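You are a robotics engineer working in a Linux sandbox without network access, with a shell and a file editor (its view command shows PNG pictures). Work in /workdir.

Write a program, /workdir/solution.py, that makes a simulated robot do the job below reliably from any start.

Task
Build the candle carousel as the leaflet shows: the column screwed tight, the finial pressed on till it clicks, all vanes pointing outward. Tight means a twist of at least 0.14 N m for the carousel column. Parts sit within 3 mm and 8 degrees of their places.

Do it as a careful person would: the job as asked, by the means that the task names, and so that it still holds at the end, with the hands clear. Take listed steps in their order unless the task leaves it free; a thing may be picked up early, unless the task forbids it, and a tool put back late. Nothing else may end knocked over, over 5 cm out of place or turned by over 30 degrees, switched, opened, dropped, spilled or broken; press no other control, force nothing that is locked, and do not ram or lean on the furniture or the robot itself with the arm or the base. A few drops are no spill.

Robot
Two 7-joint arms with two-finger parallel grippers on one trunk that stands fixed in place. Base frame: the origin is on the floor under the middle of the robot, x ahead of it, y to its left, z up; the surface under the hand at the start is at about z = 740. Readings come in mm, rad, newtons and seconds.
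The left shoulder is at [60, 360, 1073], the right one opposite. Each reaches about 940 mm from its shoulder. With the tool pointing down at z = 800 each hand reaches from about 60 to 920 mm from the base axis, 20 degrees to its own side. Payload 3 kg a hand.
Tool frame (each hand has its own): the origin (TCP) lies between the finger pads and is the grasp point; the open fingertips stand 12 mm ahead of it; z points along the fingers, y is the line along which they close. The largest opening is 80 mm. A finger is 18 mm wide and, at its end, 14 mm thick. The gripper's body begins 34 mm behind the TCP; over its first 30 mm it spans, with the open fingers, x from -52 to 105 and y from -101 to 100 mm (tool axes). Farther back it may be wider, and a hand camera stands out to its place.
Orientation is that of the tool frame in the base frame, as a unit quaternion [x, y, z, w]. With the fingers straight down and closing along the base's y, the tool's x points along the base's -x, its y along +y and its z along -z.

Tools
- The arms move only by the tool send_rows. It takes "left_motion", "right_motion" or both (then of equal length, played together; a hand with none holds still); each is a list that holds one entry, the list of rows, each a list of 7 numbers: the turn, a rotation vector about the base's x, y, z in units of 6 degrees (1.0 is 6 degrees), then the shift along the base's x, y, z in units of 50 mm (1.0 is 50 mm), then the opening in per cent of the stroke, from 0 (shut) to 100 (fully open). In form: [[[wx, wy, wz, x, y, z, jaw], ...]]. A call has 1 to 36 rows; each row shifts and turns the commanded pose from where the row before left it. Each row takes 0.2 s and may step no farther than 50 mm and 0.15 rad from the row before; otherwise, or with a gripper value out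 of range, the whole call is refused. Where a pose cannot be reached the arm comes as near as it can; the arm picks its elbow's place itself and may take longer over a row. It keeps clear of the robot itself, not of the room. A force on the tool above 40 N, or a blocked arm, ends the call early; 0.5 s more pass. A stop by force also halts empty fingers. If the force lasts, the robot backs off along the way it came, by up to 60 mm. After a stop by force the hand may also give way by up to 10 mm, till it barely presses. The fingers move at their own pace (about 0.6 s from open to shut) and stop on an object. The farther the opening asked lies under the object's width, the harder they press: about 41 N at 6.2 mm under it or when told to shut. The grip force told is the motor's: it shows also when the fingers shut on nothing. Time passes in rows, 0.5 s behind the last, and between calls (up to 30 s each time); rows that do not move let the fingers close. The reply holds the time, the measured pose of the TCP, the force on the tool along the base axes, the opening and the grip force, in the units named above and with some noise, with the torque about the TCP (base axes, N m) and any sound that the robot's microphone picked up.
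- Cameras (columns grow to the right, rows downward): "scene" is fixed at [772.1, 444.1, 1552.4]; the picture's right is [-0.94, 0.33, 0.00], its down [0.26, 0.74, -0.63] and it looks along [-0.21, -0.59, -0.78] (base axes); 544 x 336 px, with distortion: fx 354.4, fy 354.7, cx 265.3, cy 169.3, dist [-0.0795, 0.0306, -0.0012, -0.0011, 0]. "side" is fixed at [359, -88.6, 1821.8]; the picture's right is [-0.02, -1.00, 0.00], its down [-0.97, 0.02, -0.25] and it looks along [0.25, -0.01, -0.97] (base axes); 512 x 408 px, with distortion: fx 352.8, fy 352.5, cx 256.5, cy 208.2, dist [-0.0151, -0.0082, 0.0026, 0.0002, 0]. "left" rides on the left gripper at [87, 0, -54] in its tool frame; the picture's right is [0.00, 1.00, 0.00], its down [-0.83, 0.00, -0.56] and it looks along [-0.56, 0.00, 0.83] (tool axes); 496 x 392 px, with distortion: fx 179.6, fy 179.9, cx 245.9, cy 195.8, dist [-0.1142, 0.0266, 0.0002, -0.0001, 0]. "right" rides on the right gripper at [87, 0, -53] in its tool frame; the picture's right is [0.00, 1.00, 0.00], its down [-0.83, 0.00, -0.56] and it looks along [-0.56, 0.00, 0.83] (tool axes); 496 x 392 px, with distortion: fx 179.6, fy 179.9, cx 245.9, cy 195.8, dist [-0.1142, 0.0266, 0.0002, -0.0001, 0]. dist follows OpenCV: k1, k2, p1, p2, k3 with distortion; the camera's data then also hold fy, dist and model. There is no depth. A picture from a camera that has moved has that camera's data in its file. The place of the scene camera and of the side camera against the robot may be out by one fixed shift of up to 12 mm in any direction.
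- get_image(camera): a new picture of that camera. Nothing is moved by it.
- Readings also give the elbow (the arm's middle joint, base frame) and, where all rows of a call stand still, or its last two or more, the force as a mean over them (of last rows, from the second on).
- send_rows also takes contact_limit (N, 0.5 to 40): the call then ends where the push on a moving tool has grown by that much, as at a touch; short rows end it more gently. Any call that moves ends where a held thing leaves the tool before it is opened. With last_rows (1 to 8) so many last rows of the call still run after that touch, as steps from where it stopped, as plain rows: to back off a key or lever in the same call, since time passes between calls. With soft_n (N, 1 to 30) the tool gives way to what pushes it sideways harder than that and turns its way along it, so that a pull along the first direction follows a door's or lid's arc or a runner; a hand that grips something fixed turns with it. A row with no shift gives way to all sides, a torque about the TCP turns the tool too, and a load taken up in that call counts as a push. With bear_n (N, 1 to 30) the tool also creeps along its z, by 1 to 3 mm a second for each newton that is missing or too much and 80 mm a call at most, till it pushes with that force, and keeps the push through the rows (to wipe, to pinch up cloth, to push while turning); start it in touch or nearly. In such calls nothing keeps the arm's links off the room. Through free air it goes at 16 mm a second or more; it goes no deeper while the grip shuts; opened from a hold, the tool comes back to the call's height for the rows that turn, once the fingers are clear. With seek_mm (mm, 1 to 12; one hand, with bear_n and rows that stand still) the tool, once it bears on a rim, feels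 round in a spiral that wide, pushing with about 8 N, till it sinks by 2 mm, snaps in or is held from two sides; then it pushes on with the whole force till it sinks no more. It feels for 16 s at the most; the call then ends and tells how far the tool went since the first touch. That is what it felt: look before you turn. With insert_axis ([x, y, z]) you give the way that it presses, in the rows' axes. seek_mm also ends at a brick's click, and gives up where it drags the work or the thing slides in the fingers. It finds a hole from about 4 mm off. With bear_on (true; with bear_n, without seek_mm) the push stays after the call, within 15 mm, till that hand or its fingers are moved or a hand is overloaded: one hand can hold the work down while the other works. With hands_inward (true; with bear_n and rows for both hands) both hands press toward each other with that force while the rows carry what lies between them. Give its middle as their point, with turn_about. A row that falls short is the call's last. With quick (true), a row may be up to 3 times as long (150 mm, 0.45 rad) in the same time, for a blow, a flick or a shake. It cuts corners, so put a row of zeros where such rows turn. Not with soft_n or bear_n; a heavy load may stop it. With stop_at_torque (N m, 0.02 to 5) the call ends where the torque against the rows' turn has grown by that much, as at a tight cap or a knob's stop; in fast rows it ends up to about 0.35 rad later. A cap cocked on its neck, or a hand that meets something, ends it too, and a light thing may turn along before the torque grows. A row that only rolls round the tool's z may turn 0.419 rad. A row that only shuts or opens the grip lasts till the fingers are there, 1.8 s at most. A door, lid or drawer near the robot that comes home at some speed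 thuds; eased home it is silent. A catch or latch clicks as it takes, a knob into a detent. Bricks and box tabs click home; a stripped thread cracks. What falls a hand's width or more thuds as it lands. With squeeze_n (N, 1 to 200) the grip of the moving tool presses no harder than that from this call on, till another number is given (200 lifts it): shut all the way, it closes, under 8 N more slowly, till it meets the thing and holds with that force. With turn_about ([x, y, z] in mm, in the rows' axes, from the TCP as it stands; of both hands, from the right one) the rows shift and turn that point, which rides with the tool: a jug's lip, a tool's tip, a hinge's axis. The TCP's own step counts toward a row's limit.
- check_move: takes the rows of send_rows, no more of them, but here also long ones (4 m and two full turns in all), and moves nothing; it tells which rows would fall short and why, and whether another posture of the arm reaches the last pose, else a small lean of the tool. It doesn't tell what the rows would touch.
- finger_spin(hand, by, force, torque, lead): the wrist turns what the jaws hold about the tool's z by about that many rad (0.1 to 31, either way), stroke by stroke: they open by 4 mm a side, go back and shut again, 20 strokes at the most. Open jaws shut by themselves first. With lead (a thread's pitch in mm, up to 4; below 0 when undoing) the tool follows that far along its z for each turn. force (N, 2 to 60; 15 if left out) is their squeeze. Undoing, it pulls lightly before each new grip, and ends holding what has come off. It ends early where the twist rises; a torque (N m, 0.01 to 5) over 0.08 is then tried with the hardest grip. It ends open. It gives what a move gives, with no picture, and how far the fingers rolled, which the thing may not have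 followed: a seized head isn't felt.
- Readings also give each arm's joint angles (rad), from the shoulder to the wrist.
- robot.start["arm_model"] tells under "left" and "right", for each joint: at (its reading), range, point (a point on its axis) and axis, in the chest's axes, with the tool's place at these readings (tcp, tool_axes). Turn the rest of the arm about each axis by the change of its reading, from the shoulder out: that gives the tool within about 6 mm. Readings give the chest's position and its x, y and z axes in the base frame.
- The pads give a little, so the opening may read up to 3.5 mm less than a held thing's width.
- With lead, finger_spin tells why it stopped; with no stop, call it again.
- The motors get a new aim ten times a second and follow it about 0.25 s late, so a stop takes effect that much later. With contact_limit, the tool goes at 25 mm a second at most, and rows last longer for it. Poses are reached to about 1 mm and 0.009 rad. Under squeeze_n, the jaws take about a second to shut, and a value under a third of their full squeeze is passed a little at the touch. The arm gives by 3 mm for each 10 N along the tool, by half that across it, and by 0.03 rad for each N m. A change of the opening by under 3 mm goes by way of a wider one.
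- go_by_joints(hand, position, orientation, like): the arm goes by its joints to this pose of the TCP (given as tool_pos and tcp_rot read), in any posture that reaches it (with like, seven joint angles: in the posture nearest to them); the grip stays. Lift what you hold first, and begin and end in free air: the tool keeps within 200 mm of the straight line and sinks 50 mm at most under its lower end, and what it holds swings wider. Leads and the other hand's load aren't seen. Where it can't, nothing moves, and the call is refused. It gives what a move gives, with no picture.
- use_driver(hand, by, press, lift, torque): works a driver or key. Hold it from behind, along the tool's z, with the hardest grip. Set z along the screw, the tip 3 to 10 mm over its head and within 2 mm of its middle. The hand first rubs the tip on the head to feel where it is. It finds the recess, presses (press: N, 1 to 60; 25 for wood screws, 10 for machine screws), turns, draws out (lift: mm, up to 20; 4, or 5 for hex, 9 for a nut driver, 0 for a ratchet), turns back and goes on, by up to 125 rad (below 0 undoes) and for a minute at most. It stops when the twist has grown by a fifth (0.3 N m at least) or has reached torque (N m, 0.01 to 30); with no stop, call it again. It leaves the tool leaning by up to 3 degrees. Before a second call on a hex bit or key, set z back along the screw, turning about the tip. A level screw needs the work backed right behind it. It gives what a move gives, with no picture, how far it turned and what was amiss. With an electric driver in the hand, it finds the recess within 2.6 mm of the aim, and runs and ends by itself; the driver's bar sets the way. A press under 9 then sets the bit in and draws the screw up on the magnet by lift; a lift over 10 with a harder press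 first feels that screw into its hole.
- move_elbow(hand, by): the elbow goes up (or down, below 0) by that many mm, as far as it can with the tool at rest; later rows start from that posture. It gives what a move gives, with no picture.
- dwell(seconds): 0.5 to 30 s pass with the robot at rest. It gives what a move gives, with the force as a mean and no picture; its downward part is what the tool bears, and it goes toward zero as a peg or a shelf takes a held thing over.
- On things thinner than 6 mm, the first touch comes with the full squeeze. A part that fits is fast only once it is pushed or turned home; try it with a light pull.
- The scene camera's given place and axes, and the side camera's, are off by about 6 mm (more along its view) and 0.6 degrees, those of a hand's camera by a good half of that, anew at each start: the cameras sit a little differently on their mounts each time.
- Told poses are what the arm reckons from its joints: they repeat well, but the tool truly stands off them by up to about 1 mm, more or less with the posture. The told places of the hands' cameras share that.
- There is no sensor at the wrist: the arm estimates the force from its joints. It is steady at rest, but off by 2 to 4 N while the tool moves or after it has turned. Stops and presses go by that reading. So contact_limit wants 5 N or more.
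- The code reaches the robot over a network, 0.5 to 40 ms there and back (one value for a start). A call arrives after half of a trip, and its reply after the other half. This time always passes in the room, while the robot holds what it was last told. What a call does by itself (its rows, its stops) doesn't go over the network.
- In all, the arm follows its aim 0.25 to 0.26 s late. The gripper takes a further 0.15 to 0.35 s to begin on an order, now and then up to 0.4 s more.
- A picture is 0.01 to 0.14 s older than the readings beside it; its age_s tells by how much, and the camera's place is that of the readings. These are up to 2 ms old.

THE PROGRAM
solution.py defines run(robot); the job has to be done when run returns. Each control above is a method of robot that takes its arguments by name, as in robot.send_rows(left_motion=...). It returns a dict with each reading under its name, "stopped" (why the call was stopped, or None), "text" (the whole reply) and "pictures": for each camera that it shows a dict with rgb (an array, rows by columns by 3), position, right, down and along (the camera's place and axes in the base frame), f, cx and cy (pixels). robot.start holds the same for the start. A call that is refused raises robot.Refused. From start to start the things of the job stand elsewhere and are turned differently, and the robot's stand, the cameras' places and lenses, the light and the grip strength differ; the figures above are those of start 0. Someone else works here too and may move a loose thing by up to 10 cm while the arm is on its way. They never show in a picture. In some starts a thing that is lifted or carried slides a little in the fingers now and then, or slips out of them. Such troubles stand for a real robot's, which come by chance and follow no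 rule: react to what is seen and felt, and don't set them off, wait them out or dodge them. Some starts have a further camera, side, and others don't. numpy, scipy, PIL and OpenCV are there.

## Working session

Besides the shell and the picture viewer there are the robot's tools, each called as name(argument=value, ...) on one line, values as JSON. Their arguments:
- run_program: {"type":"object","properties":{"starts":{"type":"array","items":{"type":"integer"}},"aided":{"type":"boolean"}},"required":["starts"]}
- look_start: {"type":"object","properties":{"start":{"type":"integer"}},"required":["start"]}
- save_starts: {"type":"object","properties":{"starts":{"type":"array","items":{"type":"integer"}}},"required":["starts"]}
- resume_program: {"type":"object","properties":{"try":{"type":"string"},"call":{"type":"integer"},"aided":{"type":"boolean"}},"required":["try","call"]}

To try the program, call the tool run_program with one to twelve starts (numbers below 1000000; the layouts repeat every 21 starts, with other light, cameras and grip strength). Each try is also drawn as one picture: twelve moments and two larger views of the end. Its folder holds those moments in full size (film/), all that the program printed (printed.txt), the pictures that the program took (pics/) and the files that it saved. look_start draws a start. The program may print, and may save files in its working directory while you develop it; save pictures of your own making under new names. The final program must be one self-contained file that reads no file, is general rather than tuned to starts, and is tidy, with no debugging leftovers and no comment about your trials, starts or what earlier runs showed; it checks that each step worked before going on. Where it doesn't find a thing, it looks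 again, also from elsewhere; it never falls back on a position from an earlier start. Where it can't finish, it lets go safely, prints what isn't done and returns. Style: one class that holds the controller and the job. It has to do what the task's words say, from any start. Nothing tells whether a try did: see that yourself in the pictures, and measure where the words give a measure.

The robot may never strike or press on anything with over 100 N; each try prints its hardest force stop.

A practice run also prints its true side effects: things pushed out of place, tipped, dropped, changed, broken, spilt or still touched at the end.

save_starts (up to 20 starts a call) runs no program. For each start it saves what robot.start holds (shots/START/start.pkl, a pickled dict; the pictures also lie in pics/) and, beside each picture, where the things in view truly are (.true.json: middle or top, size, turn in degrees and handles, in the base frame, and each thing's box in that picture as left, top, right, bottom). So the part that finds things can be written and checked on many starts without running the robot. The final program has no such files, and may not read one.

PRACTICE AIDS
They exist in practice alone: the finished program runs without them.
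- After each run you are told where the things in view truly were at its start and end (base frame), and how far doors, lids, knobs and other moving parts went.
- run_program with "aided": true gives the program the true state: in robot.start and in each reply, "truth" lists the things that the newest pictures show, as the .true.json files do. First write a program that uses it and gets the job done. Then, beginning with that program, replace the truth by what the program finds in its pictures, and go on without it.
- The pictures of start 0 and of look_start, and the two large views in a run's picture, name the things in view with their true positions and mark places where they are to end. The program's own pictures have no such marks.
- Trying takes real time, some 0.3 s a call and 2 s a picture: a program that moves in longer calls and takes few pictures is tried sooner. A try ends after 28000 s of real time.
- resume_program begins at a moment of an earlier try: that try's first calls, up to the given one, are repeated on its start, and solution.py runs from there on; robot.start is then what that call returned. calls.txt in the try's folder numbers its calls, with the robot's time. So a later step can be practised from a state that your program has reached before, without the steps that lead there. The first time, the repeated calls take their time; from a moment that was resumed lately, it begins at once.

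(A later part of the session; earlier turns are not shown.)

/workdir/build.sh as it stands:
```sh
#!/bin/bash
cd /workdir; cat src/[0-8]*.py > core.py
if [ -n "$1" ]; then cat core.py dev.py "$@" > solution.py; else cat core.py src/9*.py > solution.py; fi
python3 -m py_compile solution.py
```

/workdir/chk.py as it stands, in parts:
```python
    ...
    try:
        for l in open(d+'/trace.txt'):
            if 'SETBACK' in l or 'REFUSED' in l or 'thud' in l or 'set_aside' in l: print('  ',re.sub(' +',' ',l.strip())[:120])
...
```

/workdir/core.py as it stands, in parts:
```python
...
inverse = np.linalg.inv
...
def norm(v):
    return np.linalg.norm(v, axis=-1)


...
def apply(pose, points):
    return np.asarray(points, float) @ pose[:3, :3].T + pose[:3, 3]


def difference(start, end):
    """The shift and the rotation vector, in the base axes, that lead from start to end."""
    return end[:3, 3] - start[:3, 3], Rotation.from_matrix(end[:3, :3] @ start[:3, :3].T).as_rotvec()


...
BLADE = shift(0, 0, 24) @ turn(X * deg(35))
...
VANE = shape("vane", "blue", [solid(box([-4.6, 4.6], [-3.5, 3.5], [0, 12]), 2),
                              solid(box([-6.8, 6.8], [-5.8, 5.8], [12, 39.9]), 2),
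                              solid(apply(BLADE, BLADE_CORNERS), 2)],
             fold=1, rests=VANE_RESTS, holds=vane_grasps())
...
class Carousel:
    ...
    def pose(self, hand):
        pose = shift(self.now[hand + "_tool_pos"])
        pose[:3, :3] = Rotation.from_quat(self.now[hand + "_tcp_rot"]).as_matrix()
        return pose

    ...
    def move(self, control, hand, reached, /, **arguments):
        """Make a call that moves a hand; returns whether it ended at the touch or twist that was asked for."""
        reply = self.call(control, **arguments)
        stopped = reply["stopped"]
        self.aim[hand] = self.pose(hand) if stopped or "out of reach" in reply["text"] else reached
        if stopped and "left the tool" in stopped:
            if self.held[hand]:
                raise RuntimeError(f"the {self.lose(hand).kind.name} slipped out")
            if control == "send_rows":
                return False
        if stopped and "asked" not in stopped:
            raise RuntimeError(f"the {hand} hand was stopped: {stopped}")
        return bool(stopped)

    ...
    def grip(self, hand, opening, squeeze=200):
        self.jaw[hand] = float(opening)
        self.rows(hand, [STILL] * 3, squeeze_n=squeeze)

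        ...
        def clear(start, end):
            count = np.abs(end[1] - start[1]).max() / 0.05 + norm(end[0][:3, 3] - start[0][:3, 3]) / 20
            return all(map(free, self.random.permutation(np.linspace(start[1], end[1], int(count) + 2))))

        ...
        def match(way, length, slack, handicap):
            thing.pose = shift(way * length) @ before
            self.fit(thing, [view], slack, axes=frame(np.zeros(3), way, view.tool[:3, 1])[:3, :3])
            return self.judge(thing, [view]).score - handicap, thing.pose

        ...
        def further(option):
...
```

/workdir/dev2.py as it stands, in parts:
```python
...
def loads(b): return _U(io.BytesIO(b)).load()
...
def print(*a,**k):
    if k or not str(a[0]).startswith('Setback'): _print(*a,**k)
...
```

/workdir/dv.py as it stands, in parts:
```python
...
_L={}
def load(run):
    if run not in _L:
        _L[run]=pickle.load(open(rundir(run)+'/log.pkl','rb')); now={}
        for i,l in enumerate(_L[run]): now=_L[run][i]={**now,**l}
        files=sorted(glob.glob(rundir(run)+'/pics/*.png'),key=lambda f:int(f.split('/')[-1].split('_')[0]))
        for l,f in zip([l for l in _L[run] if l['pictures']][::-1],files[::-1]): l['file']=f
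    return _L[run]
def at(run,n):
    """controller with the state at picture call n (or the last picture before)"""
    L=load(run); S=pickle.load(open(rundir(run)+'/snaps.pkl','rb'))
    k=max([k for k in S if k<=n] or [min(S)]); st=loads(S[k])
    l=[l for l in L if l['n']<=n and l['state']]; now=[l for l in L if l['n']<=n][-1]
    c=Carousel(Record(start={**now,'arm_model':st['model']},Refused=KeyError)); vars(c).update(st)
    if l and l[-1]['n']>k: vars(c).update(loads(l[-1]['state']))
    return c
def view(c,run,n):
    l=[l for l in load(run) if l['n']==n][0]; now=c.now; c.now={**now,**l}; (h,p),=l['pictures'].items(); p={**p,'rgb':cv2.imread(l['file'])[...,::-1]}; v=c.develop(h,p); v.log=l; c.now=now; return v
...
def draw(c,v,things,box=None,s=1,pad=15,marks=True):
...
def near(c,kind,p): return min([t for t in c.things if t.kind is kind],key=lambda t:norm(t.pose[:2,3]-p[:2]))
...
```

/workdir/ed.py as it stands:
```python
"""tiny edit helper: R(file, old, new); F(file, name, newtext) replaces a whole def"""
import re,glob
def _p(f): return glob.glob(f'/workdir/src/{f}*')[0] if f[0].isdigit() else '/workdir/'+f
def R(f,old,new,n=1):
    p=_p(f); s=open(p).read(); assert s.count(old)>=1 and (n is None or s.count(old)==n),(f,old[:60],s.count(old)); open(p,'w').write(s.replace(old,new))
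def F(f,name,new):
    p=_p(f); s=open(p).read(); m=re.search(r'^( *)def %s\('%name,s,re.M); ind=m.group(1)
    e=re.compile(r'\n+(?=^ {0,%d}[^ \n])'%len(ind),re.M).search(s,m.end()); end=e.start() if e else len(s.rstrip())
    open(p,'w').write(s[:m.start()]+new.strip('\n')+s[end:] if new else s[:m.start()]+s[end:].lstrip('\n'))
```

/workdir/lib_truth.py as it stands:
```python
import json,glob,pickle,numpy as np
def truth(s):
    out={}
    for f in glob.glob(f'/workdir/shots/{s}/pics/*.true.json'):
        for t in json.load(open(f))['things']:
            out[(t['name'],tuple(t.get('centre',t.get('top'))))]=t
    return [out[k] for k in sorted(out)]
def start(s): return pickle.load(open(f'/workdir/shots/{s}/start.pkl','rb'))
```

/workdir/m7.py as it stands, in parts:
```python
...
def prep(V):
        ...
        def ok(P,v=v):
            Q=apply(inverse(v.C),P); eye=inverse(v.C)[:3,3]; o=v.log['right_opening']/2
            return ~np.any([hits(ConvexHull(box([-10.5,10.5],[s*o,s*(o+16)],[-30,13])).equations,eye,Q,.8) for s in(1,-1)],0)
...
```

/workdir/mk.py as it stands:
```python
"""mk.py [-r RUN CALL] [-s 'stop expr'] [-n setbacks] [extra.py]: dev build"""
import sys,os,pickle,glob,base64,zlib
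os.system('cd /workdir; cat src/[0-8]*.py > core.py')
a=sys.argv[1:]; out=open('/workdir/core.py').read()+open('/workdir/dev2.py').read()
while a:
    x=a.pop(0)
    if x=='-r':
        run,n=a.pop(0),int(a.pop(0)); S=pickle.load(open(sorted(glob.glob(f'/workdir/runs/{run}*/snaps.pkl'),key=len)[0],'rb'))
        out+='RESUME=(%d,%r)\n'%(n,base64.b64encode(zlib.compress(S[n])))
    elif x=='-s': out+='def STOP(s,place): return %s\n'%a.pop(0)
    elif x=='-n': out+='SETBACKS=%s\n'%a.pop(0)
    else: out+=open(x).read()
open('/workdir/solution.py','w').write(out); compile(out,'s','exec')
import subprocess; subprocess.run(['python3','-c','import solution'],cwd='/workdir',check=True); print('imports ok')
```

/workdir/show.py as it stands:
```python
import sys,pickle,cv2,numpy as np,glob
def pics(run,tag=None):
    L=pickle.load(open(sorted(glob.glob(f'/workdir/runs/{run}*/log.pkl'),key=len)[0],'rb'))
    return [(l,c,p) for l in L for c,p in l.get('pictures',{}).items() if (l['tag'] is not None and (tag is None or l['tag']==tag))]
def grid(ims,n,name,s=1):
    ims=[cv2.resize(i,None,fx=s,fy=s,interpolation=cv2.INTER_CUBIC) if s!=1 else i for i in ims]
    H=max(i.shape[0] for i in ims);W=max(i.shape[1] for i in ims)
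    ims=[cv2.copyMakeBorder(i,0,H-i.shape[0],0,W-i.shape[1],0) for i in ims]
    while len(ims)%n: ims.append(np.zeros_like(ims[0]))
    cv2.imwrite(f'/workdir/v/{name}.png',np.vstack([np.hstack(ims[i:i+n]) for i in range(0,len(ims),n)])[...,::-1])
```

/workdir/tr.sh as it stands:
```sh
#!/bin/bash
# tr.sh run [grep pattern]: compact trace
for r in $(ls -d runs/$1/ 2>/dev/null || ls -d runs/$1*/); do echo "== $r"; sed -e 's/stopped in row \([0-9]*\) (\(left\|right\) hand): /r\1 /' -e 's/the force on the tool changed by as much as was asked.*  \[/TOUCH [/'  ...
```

View /workdir/v/a.png

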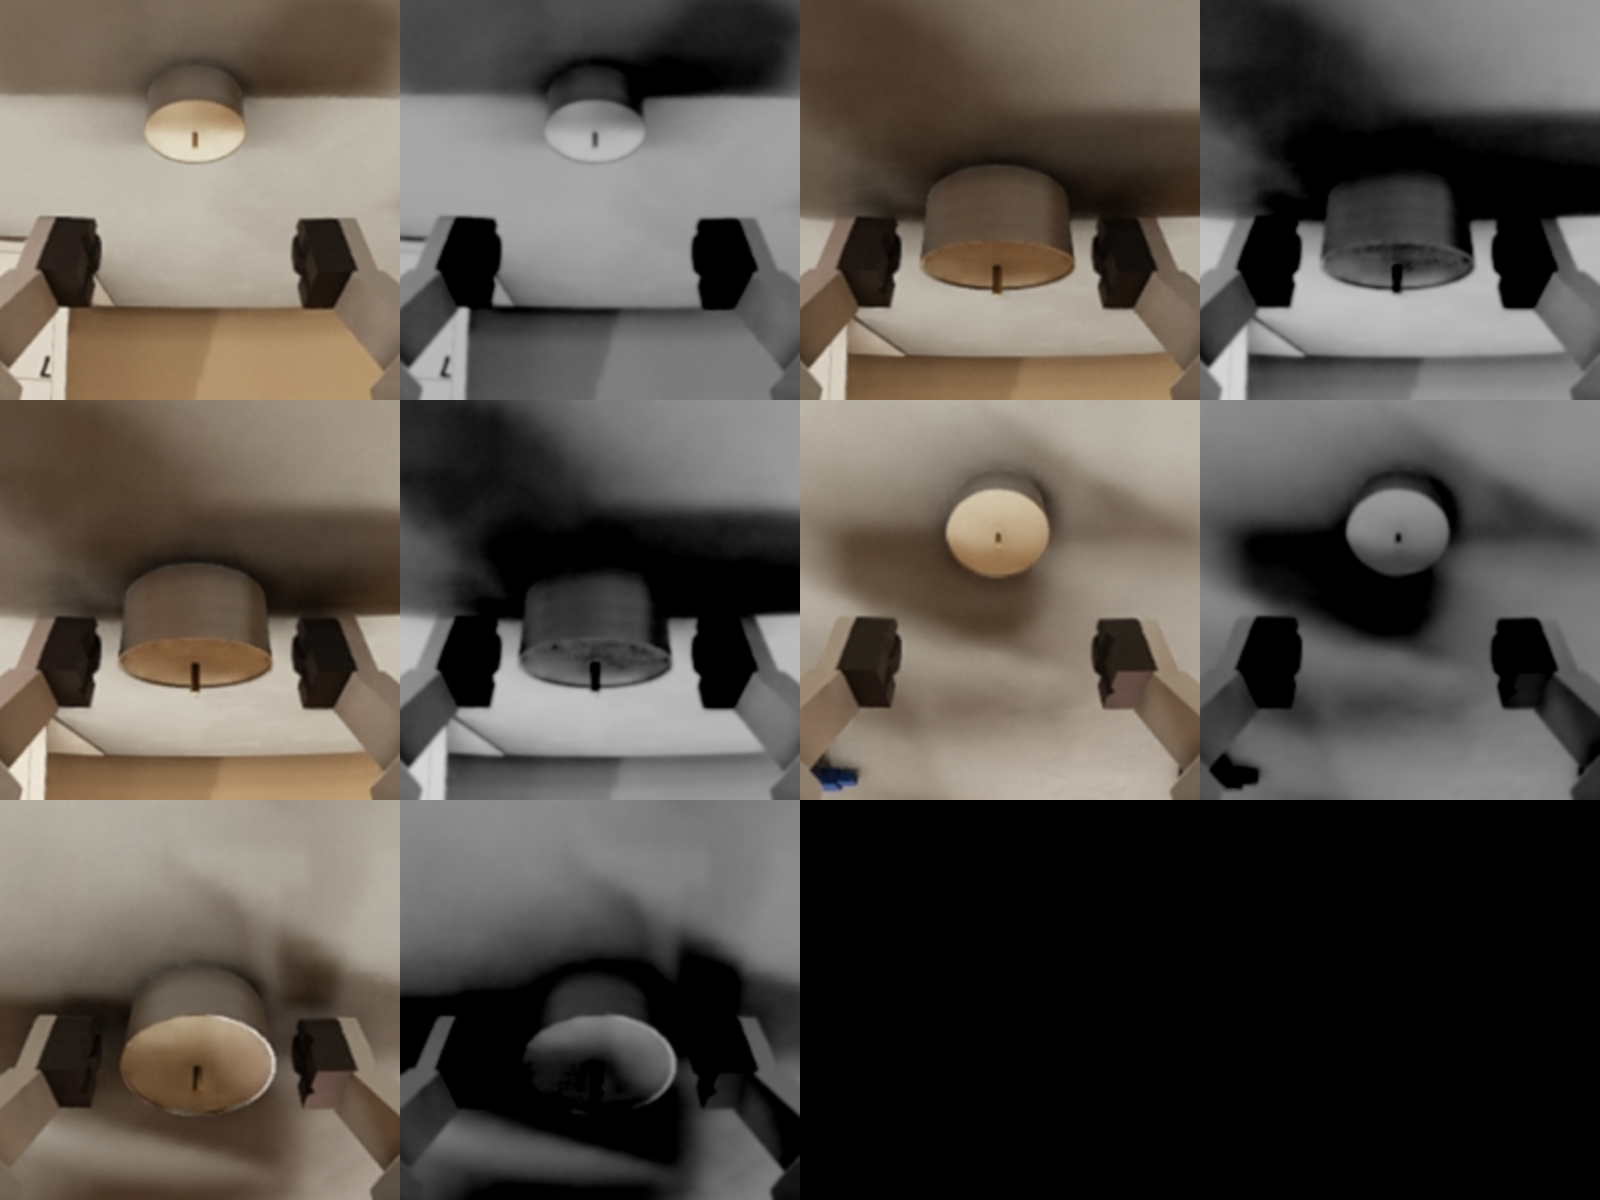

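```bash
cd /workdir && cat > e.py <<'E'
from ed import *
R('10','''        self.places = []
''','''        self.places = []
        self.fumbles = []
''')
R('30','''        further(option) gives what an option costs later on, or None where it leads nowhere. After setbacks in a row
        the costs are blurred, so that the same choice isn't made again.
        """
        def guess(option):
            blur = 0.2 * np.clip(self.streak - 1, 0, 4) * self.random.normal()
            return option.cost + blur + 0.15 * norm(difference(self.aim[hand], option.tool)[1])
''','''        further(option) gives what an option costs later on, or None where it leads nowhere. So that a bad choice isn't
        made again, poses like those of failed grasps cost more, and after setbacks in a row the costs are blurred.
        """
        def guess(option):
            blur = 0.2 * np.clip(self.streak - 1, 0, 4) * self.random.normal()
            shunned = sum(2.5 * max(0, 1 - norm(difference(tool, option.tool)[1]) / 1.5)
                          for tool in self.fumbles if norm(tool[:3, 3] - option.tool[:3, 3]) < 20)
            return option.cost + blur + shunned + 0.15 * norm(difference(self.aim[hand], option.tool)[1])
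''')
R('50','''        self.busy[hand] = True
        for _ in range(2):''','''        self.busy[hand] = True
        self.fumbles.append(option.tool)
        for _ in range(2):''')
R('50','''        thing.grasp = grasp
''','''        self.fumbles.pop()
        thing.grasp = grasp
''')
R('dev2.py',"'clicked','presses')","'clicked','presses','fumbles')")
E
python3 e.py; ./build.sh; python3 mk.py; ./tr.sh 031_start92 . 170 | awk '$1>=860 && $1<=1017' | grep -v "settled\|hold right 0.[01]" | head -50;  ./tr.sh 031_start96 . 170 | awk '$1>=747 && $1<=790'; ./tr.sh 031_start71 . 170 | awk '$1>=138 && $1<=170'
```

```text
imports ok
 862 1070 locate vane 4 0.78/0.66 moved [0.1 0.1 -0.1] err [0.6 -0. -0.1] tilt 88/89
 865 1075 pass_on left top
 867 1078 hold left 0.80 op 1.6 off [-0.4 -0. 0. ] [-0. -0.1 -0. ] err [0.9 0.6 -0.8] tilt 45/45
 867 1078 take right vane[510 90 834] ('top', 0.0, 1, 0)1.1
 874 1084 locate vane 3 0.77/0.84 moved [-0.5 0.7 0.1] err [0.4 1.3 -0.8] tilt 44/45
 878 1088 locate vane 4 0.75/0.67 moved [-0. -0.3 -0. ] err [-0.6 1.1 0.2] tilt 44/45
 882 1096 insert right vane
 890 1104 hold right 0.60 op 11.2 off [-0.7 0. -2.2] [-0. -0.3 0.1] err [-1.9 0.3 -0. ] tilt 1/3
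 890 1104 locate hub 3 0.79/0.86 moved [0.8 -3. 0. ] err [-0.2 0.2 0.1] tilt 2/2
 890 1104 locate hub 3 0.78/0.68 moved [0. -0.1 0. ] err [-0.1 0.1 0.1] tilt 2/2
 895 1112 pressed True short [0.2 0.7 14.2] z 893.2 F [-0.7, 0.4, -0.2]
 901 1117 pressed True short [0.8 0.7 14.1] z 893.1 F [1.6, -0.2, -0.6]
 906 1121 pressed True short [0.2 0.4 13.9] z 893.0 F [2.1, 0.0, 0.7]
 912 1126 pressed True short [0.8 0.2 14.1] z 893.1 F [0.7, -0.6, 4.2]
 917 1131 pressed True short [0.1 0.3 13.8] z 892.8 F [-0.8, -0.5, -0.2]
 927 1136 hold right 0.61 op 11.2 off [-0.7 0.1 -2.1] [-0.1 -0.4 0.1] err [-2.6 0.3 0.1] tilt 2/3
 927 1136 locate hub 3 0.79/0.84 moved [-0.6 -0.1 -0. ] err [0.3 0. 0.1] tilt 1/1
 927 1136 locate hub 3 0.79/0.75 moved [-0.1 0. -0. ] err [0.2 0. 0.1] tilt 1/1
 931 1142 pressed True short [0.1 0.2 14.9] z 893.1 F [0.8, 1.0, 1.7]
 941 1150 pressed True short [0.3 0.8 14.6] z 892.8 F [1.1, -0.9, 0.6]
 947 1155 pressed True short [0. 1. 14.7] z 892.9 F [-0.4, -1.7, -0.5]
 958 1164 pressed True short [0.3 0.6 14.6] z 892.8 F [1.7, -0.1, 0.8]
 968 1172 pressed True short [0.1 0.7 14.9] z 893.1 F [0.2, 1.6, 0.3]
 978 1178 hold right 0.61 op 11.2 off [-0.8 0.1 -2.1] [-0.1 -0.4 0.2] err [-1.9 0.6 0.7] tilt 1/3
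 978 1178 locate hub 3 0.83/0.90 moved [0.1 -0.1 0. ] err [0.3 -0.1 0.1] tilt 1/1
 978 1178 locate hub 3 0.83/0.75 moved [-0.1 0. 0. ] err [0.3 -0.1 0.2] tilt 2/1
 983 1186 pressed True short [-0.1 1.1 16.8] z 895.1 F [0.5, 2.2, 1.7]
 991 1192 pressed True short [0.5 0.7 16.7] z 895.0 F [-2.0, 1.0, 0.5]
 998 1198 pressed True short [0.2 0.8 16.9] z 895.2 F [-1.6, -0.2, 0.9]
1007 1205 pressed True short [-0. 0.4 16.5] z 894.8 F [-0.5, -0.5, 2.6]
1012 1209 pressed True short [-0. 0.4 17.1] z 895.4 F [-0.7, 0.2, 0.3]
1016 1212 SETBACK the vane doesn't go into its place
1017 1213 put_down right
 747 960 locate hub 2 0.80/0.83 moved [0.2 -0.3 0.1] err [-0.1 0.2 -0.5] tilt 1/1
 747 960 locate vane 2 0.92/0.88 moved [0. 0.2 0. ] err [0.1 0.1 -1. ] tilt 2/3
 747 960 mount vane
 747 960 set_aside vane[920 -495 751]
 747 960 take right vane[920 -495 751] (array([57., -13., 18.]), 12, 25)6.9
 751 992 locate vane 1 0.89/0.89 moved [-0.9 0.5 -0. ] err [-0.8 -0.3 -0.3] tilt 90/90
 755 997 locate vane 2 0.85/0.79 moved [0.5 0.3 -0.2] err [-0.3 -0. -0.5] tilt 90/90
 757 1001 SETBACK the grip on the vane is 0 mm wide
 759 1003 mount vane
 759 1003 search vane[920 -494 751]
 763 1011 -> vane[953 -521 751] 2 0.85 err [-1.2 0.8 -0.3] tilt 90/90
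 763 1011 set_aside vane[953 -521 751]
 763 1011 take right vane[953 -521 751] (array([58., -9., 21.]), 12, 26)5.8
 768 1035 locate vane 1 0.90/0.90 moved [0.9 0.7 -0. ] err [-0.3 1.6 -0.3] tilt 90/90
 772 1039 locate vane 2 0.87/0.83 moved [0.3 -0.2 -0.1] err [0. 1.4 -0.5] tilt 90/90
 774 1040 locate vane 3 0.86/0.85 moved [-0.1 -0. -0.2] err [-0.1 1.3 -0.6] tilt 90/90
 777 1046 put_down right
 783 1067 SETBACK a vane had to be laid elsewhere first
 783 1067 mount vane
 783 1067 search vane[511 130 752]
 790 1080 -> vane[511 133 751] 2 0.85 err [-1. -0.3 -0.3] tilt 90/90
 138 222 pressed True short [-0.1 -0.1 3.7] z 759.8 F [2.2, -0.1, 1.0]
 139 222 hold right 0.50 op 43.0 off [0.3 0. -0.2] [-0. 0.2 -0. ] err [0.6 -0.2 -0.7] tilt 0/0
 139 222 confirm right holder
 144 226 locate base 2 0.94/0.94 moved [0.1 -0.1 0.1] err [0.5 -0.4 -0.8] tilt 0/0
 144 226 locate holder 2 0.83/0.86 moved [-0.4 -0.4 0.1] err [0.7 -0.7 -0.4] tilt 1/0
 144 226 mount tealight
 144 226 take right tealight[637 44 758] ('top', 0.0, 1, -14)2.3
 147 238 MISSED tealight 1 0.49/0.49 moved [0. 0. 0.] err [0.8 -0.7 0.5] tilt 0/0
 147 238 SETBACK the tealight isn't where it was
 149 241 mount tealight
 149 241 search tealight[637 44 758]
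 153 246 -> tealight[637 45 758] 2 0.80 err [0.6 -0.3 0.5] tilt 0/0
 153 246 take right tealight[637 45 758] ('top', 0.0, 1, -14)2.7
 156 258 MISSED tealight 1 0.41/0.41 moved [0. 0. 0.] err [0.6 -0.3 0.5] tilt 0/0
 156 258 SETBACK the tealight isn't where it was
 158 260 mount tealight
 158 260 search tealight[637 45 758]
 162 266 -> tealight[636 45 758] 2 0.85 err [0.4 -0.5 0.5] tilt 0/0
 162 266 take right tealight[636 45 758] ('top', 0.0, 1, -14)2.1
 165 276 locate tealight 1 0.55/0.55 moved [-0.1 0.2 -0. ] err [0.3 -0.3 0.5] tilt 0/0
 169 281 locate tealight 2 0.57/0.59 moved [0.1 0. 0. ] err [0.4 -0.2 0.5] tilt 0/0
```

```bash
cd /workdir && cat > a.py <<'E'
from dv import *
import dv,re
ims=[]
for d in sorted(glob.glob('runs/031_*')):
    run=d[5:]; T=open(d+'/trace.txt').read().split('\n')
    for i,b in enumerate(T):
        m=re.match(r' *(\d+) +\d+ +take right vane\[ *(-?\d+) +(-?\d+).*array',b)
        if not m or int(m.group(2))<870: continue
        n,x,y=map(int,m.groups()); L=load(run)
        G=[l for l in L if l['n']>n and l.get('control')=='send_rows' and l['args'].get('squeeze_n') in (7,20)][:2]
        P=[l for l in L if l['pictures'] and l['n']<G[0]['n']][-1]
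        c=at(run,P['n']); vars(c).update(loads(P['state'])); t=near(c,VANE,np.array([x,y])); v=view(c,run,P['n'])
        loc=inverse(t.pose@BLADE)@v.tool
        print(run[-2:],b[b.find('(array'):],'open',[g['right_opening'] for g in G],'tcp in blade',loc[:3,3].round(),'closing',loc[:3,1].round(2),'along',loc[:3,2].round(2),'tipz %.1f'%apply(v.tool,12*Z)[2])
        ims.append(draw(c,v,[t],box=[168,190,328,330],s=2,marks=False))
    dv._L.clear()
grid(ims,4,'a')
E
python3 a.py
```

```text
25 (array([ 21., -12.,  21.]), 18, 29)9.4 open [2.8, 2.0] tcp in blade [ 21. -12.   4.] closing [ 0.3  -0.4  -0.87] along [ 0.47  0.85 -0.23] tipz 752.3
46 (array([ -2., -12.,   6.]), 20, 30)7.9 open [13.3, 12.9] tcp in blade [ -2. -20.  -9.] closing [ 0.92 -0.13 -0.36] along [ 0.09  0.99 -0.13] tipz 747.7
50 (array([ 38., -14.,  16.]), 10, 23)4.8 open [1.8, 1.3] tcp in blade [ 38. -16.   1.] closing [ 0.25 -0.22 -0.94] along [ 0.26  0.95 -0.16] tipz 755.2
60 (array([ 46., -13.,  18.]), 16, 26)7.1 open [1.9, 1.5] tcp in blade [ 46. -15.   2.] closing [-0.49 -0.25 -0.84] along [ 0.06  0.95 -0.32] tipz 754.3
67 (array([ 33., -12.,  17.]), 14, 26)8.7 open [1.4, 1.4] tcp in blade [ 32. -13.   1.] closing [ 0.36 -0.32 -0.87] along [ 0.48  0.87 -0.12] tipz 753.6
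71 (array([ 40., -13.,  18.]), 6, 19)5.6 open [1.9, 1.4] tcp in blade [ 40. -15.   2.] closing [-0.01 -0.3  -0.95] along [ 0.44  0.85 -0.27] tipz 755.5
81 (array([ 43., -14.,  18.]), 24, 37)7.7 open [5.4, 3.1] tcp in blade [ 43. -15.   3.] closing [-0.69 -0.17 -0.71] along [ 0.07  0.95 -0.3 ] tipz 754.6
88 (array([ 32., -13.,  17.]), 13, 26)8.5 open [6.7, 1.4] tcp in blade [ 32. -13.   1.] closing [ 0.35 -0.3  -0.89] along [ 0.47  0.87 -0.11] tipz 753.9
92 (array([ 42., -13.,  17.]), 11, 22)5.2 open [1.9, 1.6] tcp in blade [ 42. -15.   2.] closing [ 0.26 -0.22 -0.94] along [ 0.27  0.95 -0.15] tipz 755.7
96 (array([ 57., -13.,  18.]), 12, 25)6.9 open [0.0, 0.0] tcp in blade [ 57. -14.   2.] closing [0.22 0.43 0.88] along [-0.58  0.78 -0.24] tipz 756.9
96 (array([58., -9., 21.]), 12, 26)5.8 open [1.6, 1.6] tcp in blade [60. -9.  3.] closing [-0.06  0.43  0.9 ] along [-0.69  0.64 -0.35] tipz 753.4
```

View /workdir/v/a.png

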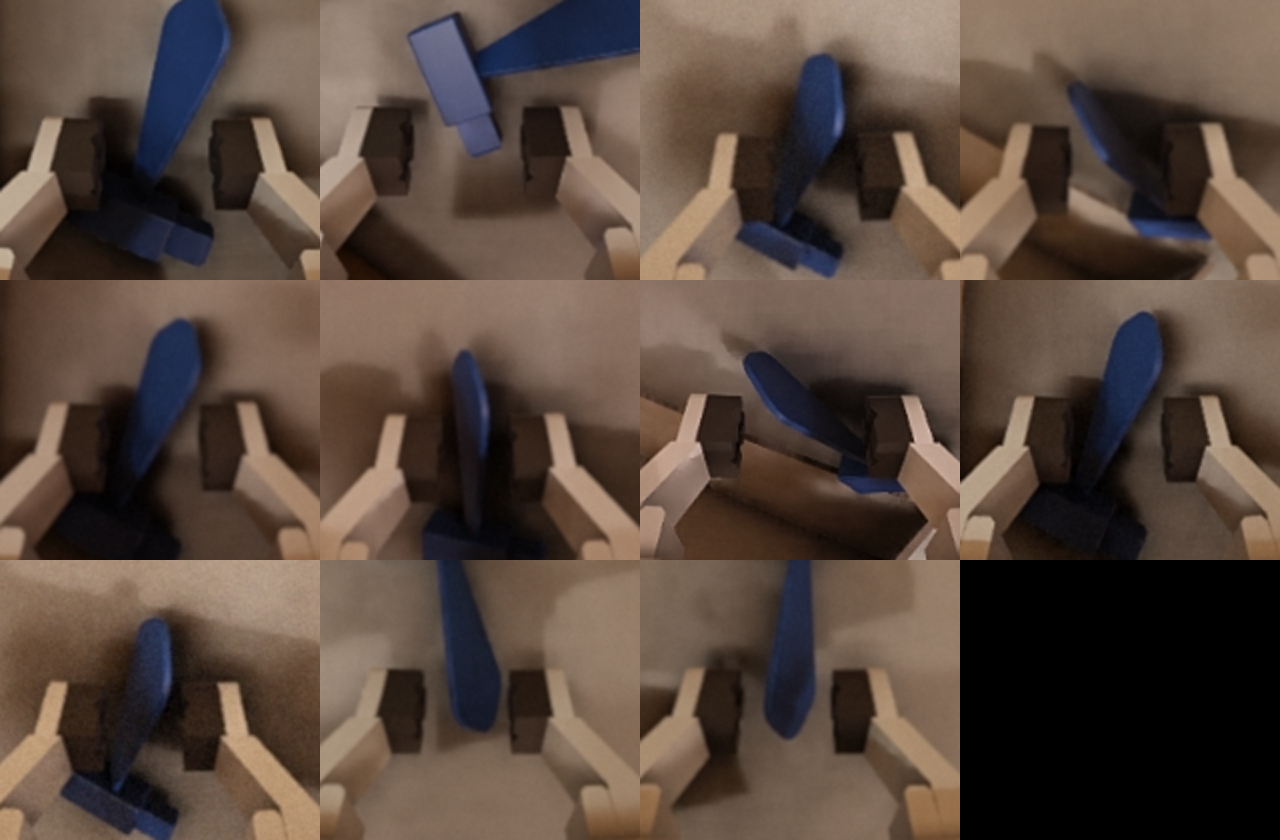

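```bash
cd /workdir && cat > e.py <<'E'
from ed import *
R('60','''        """Take a step; where it goes wrong, say why and return False."""
        try:
            step(*arguments)
        except (RuntimeError, ValueError, self.robot.Refused) as setback:''','''        """Take a step; whatever goes wrong in it, say so and return False, so that the hands can still be freed."""
        try:
            step(*arguments)
        except Exception as setback:''')
E
python3 e.py; ./build.sh; python3 -c "import solution; print('ok')"; awk 'length>120' solution.py | wc -l; grep -c "truth\|pickle\|open(" solution.py; cp -r src bak/src_ctx10c; cp solution.py bak/final_c.py
```

```text
ok
0
0
```

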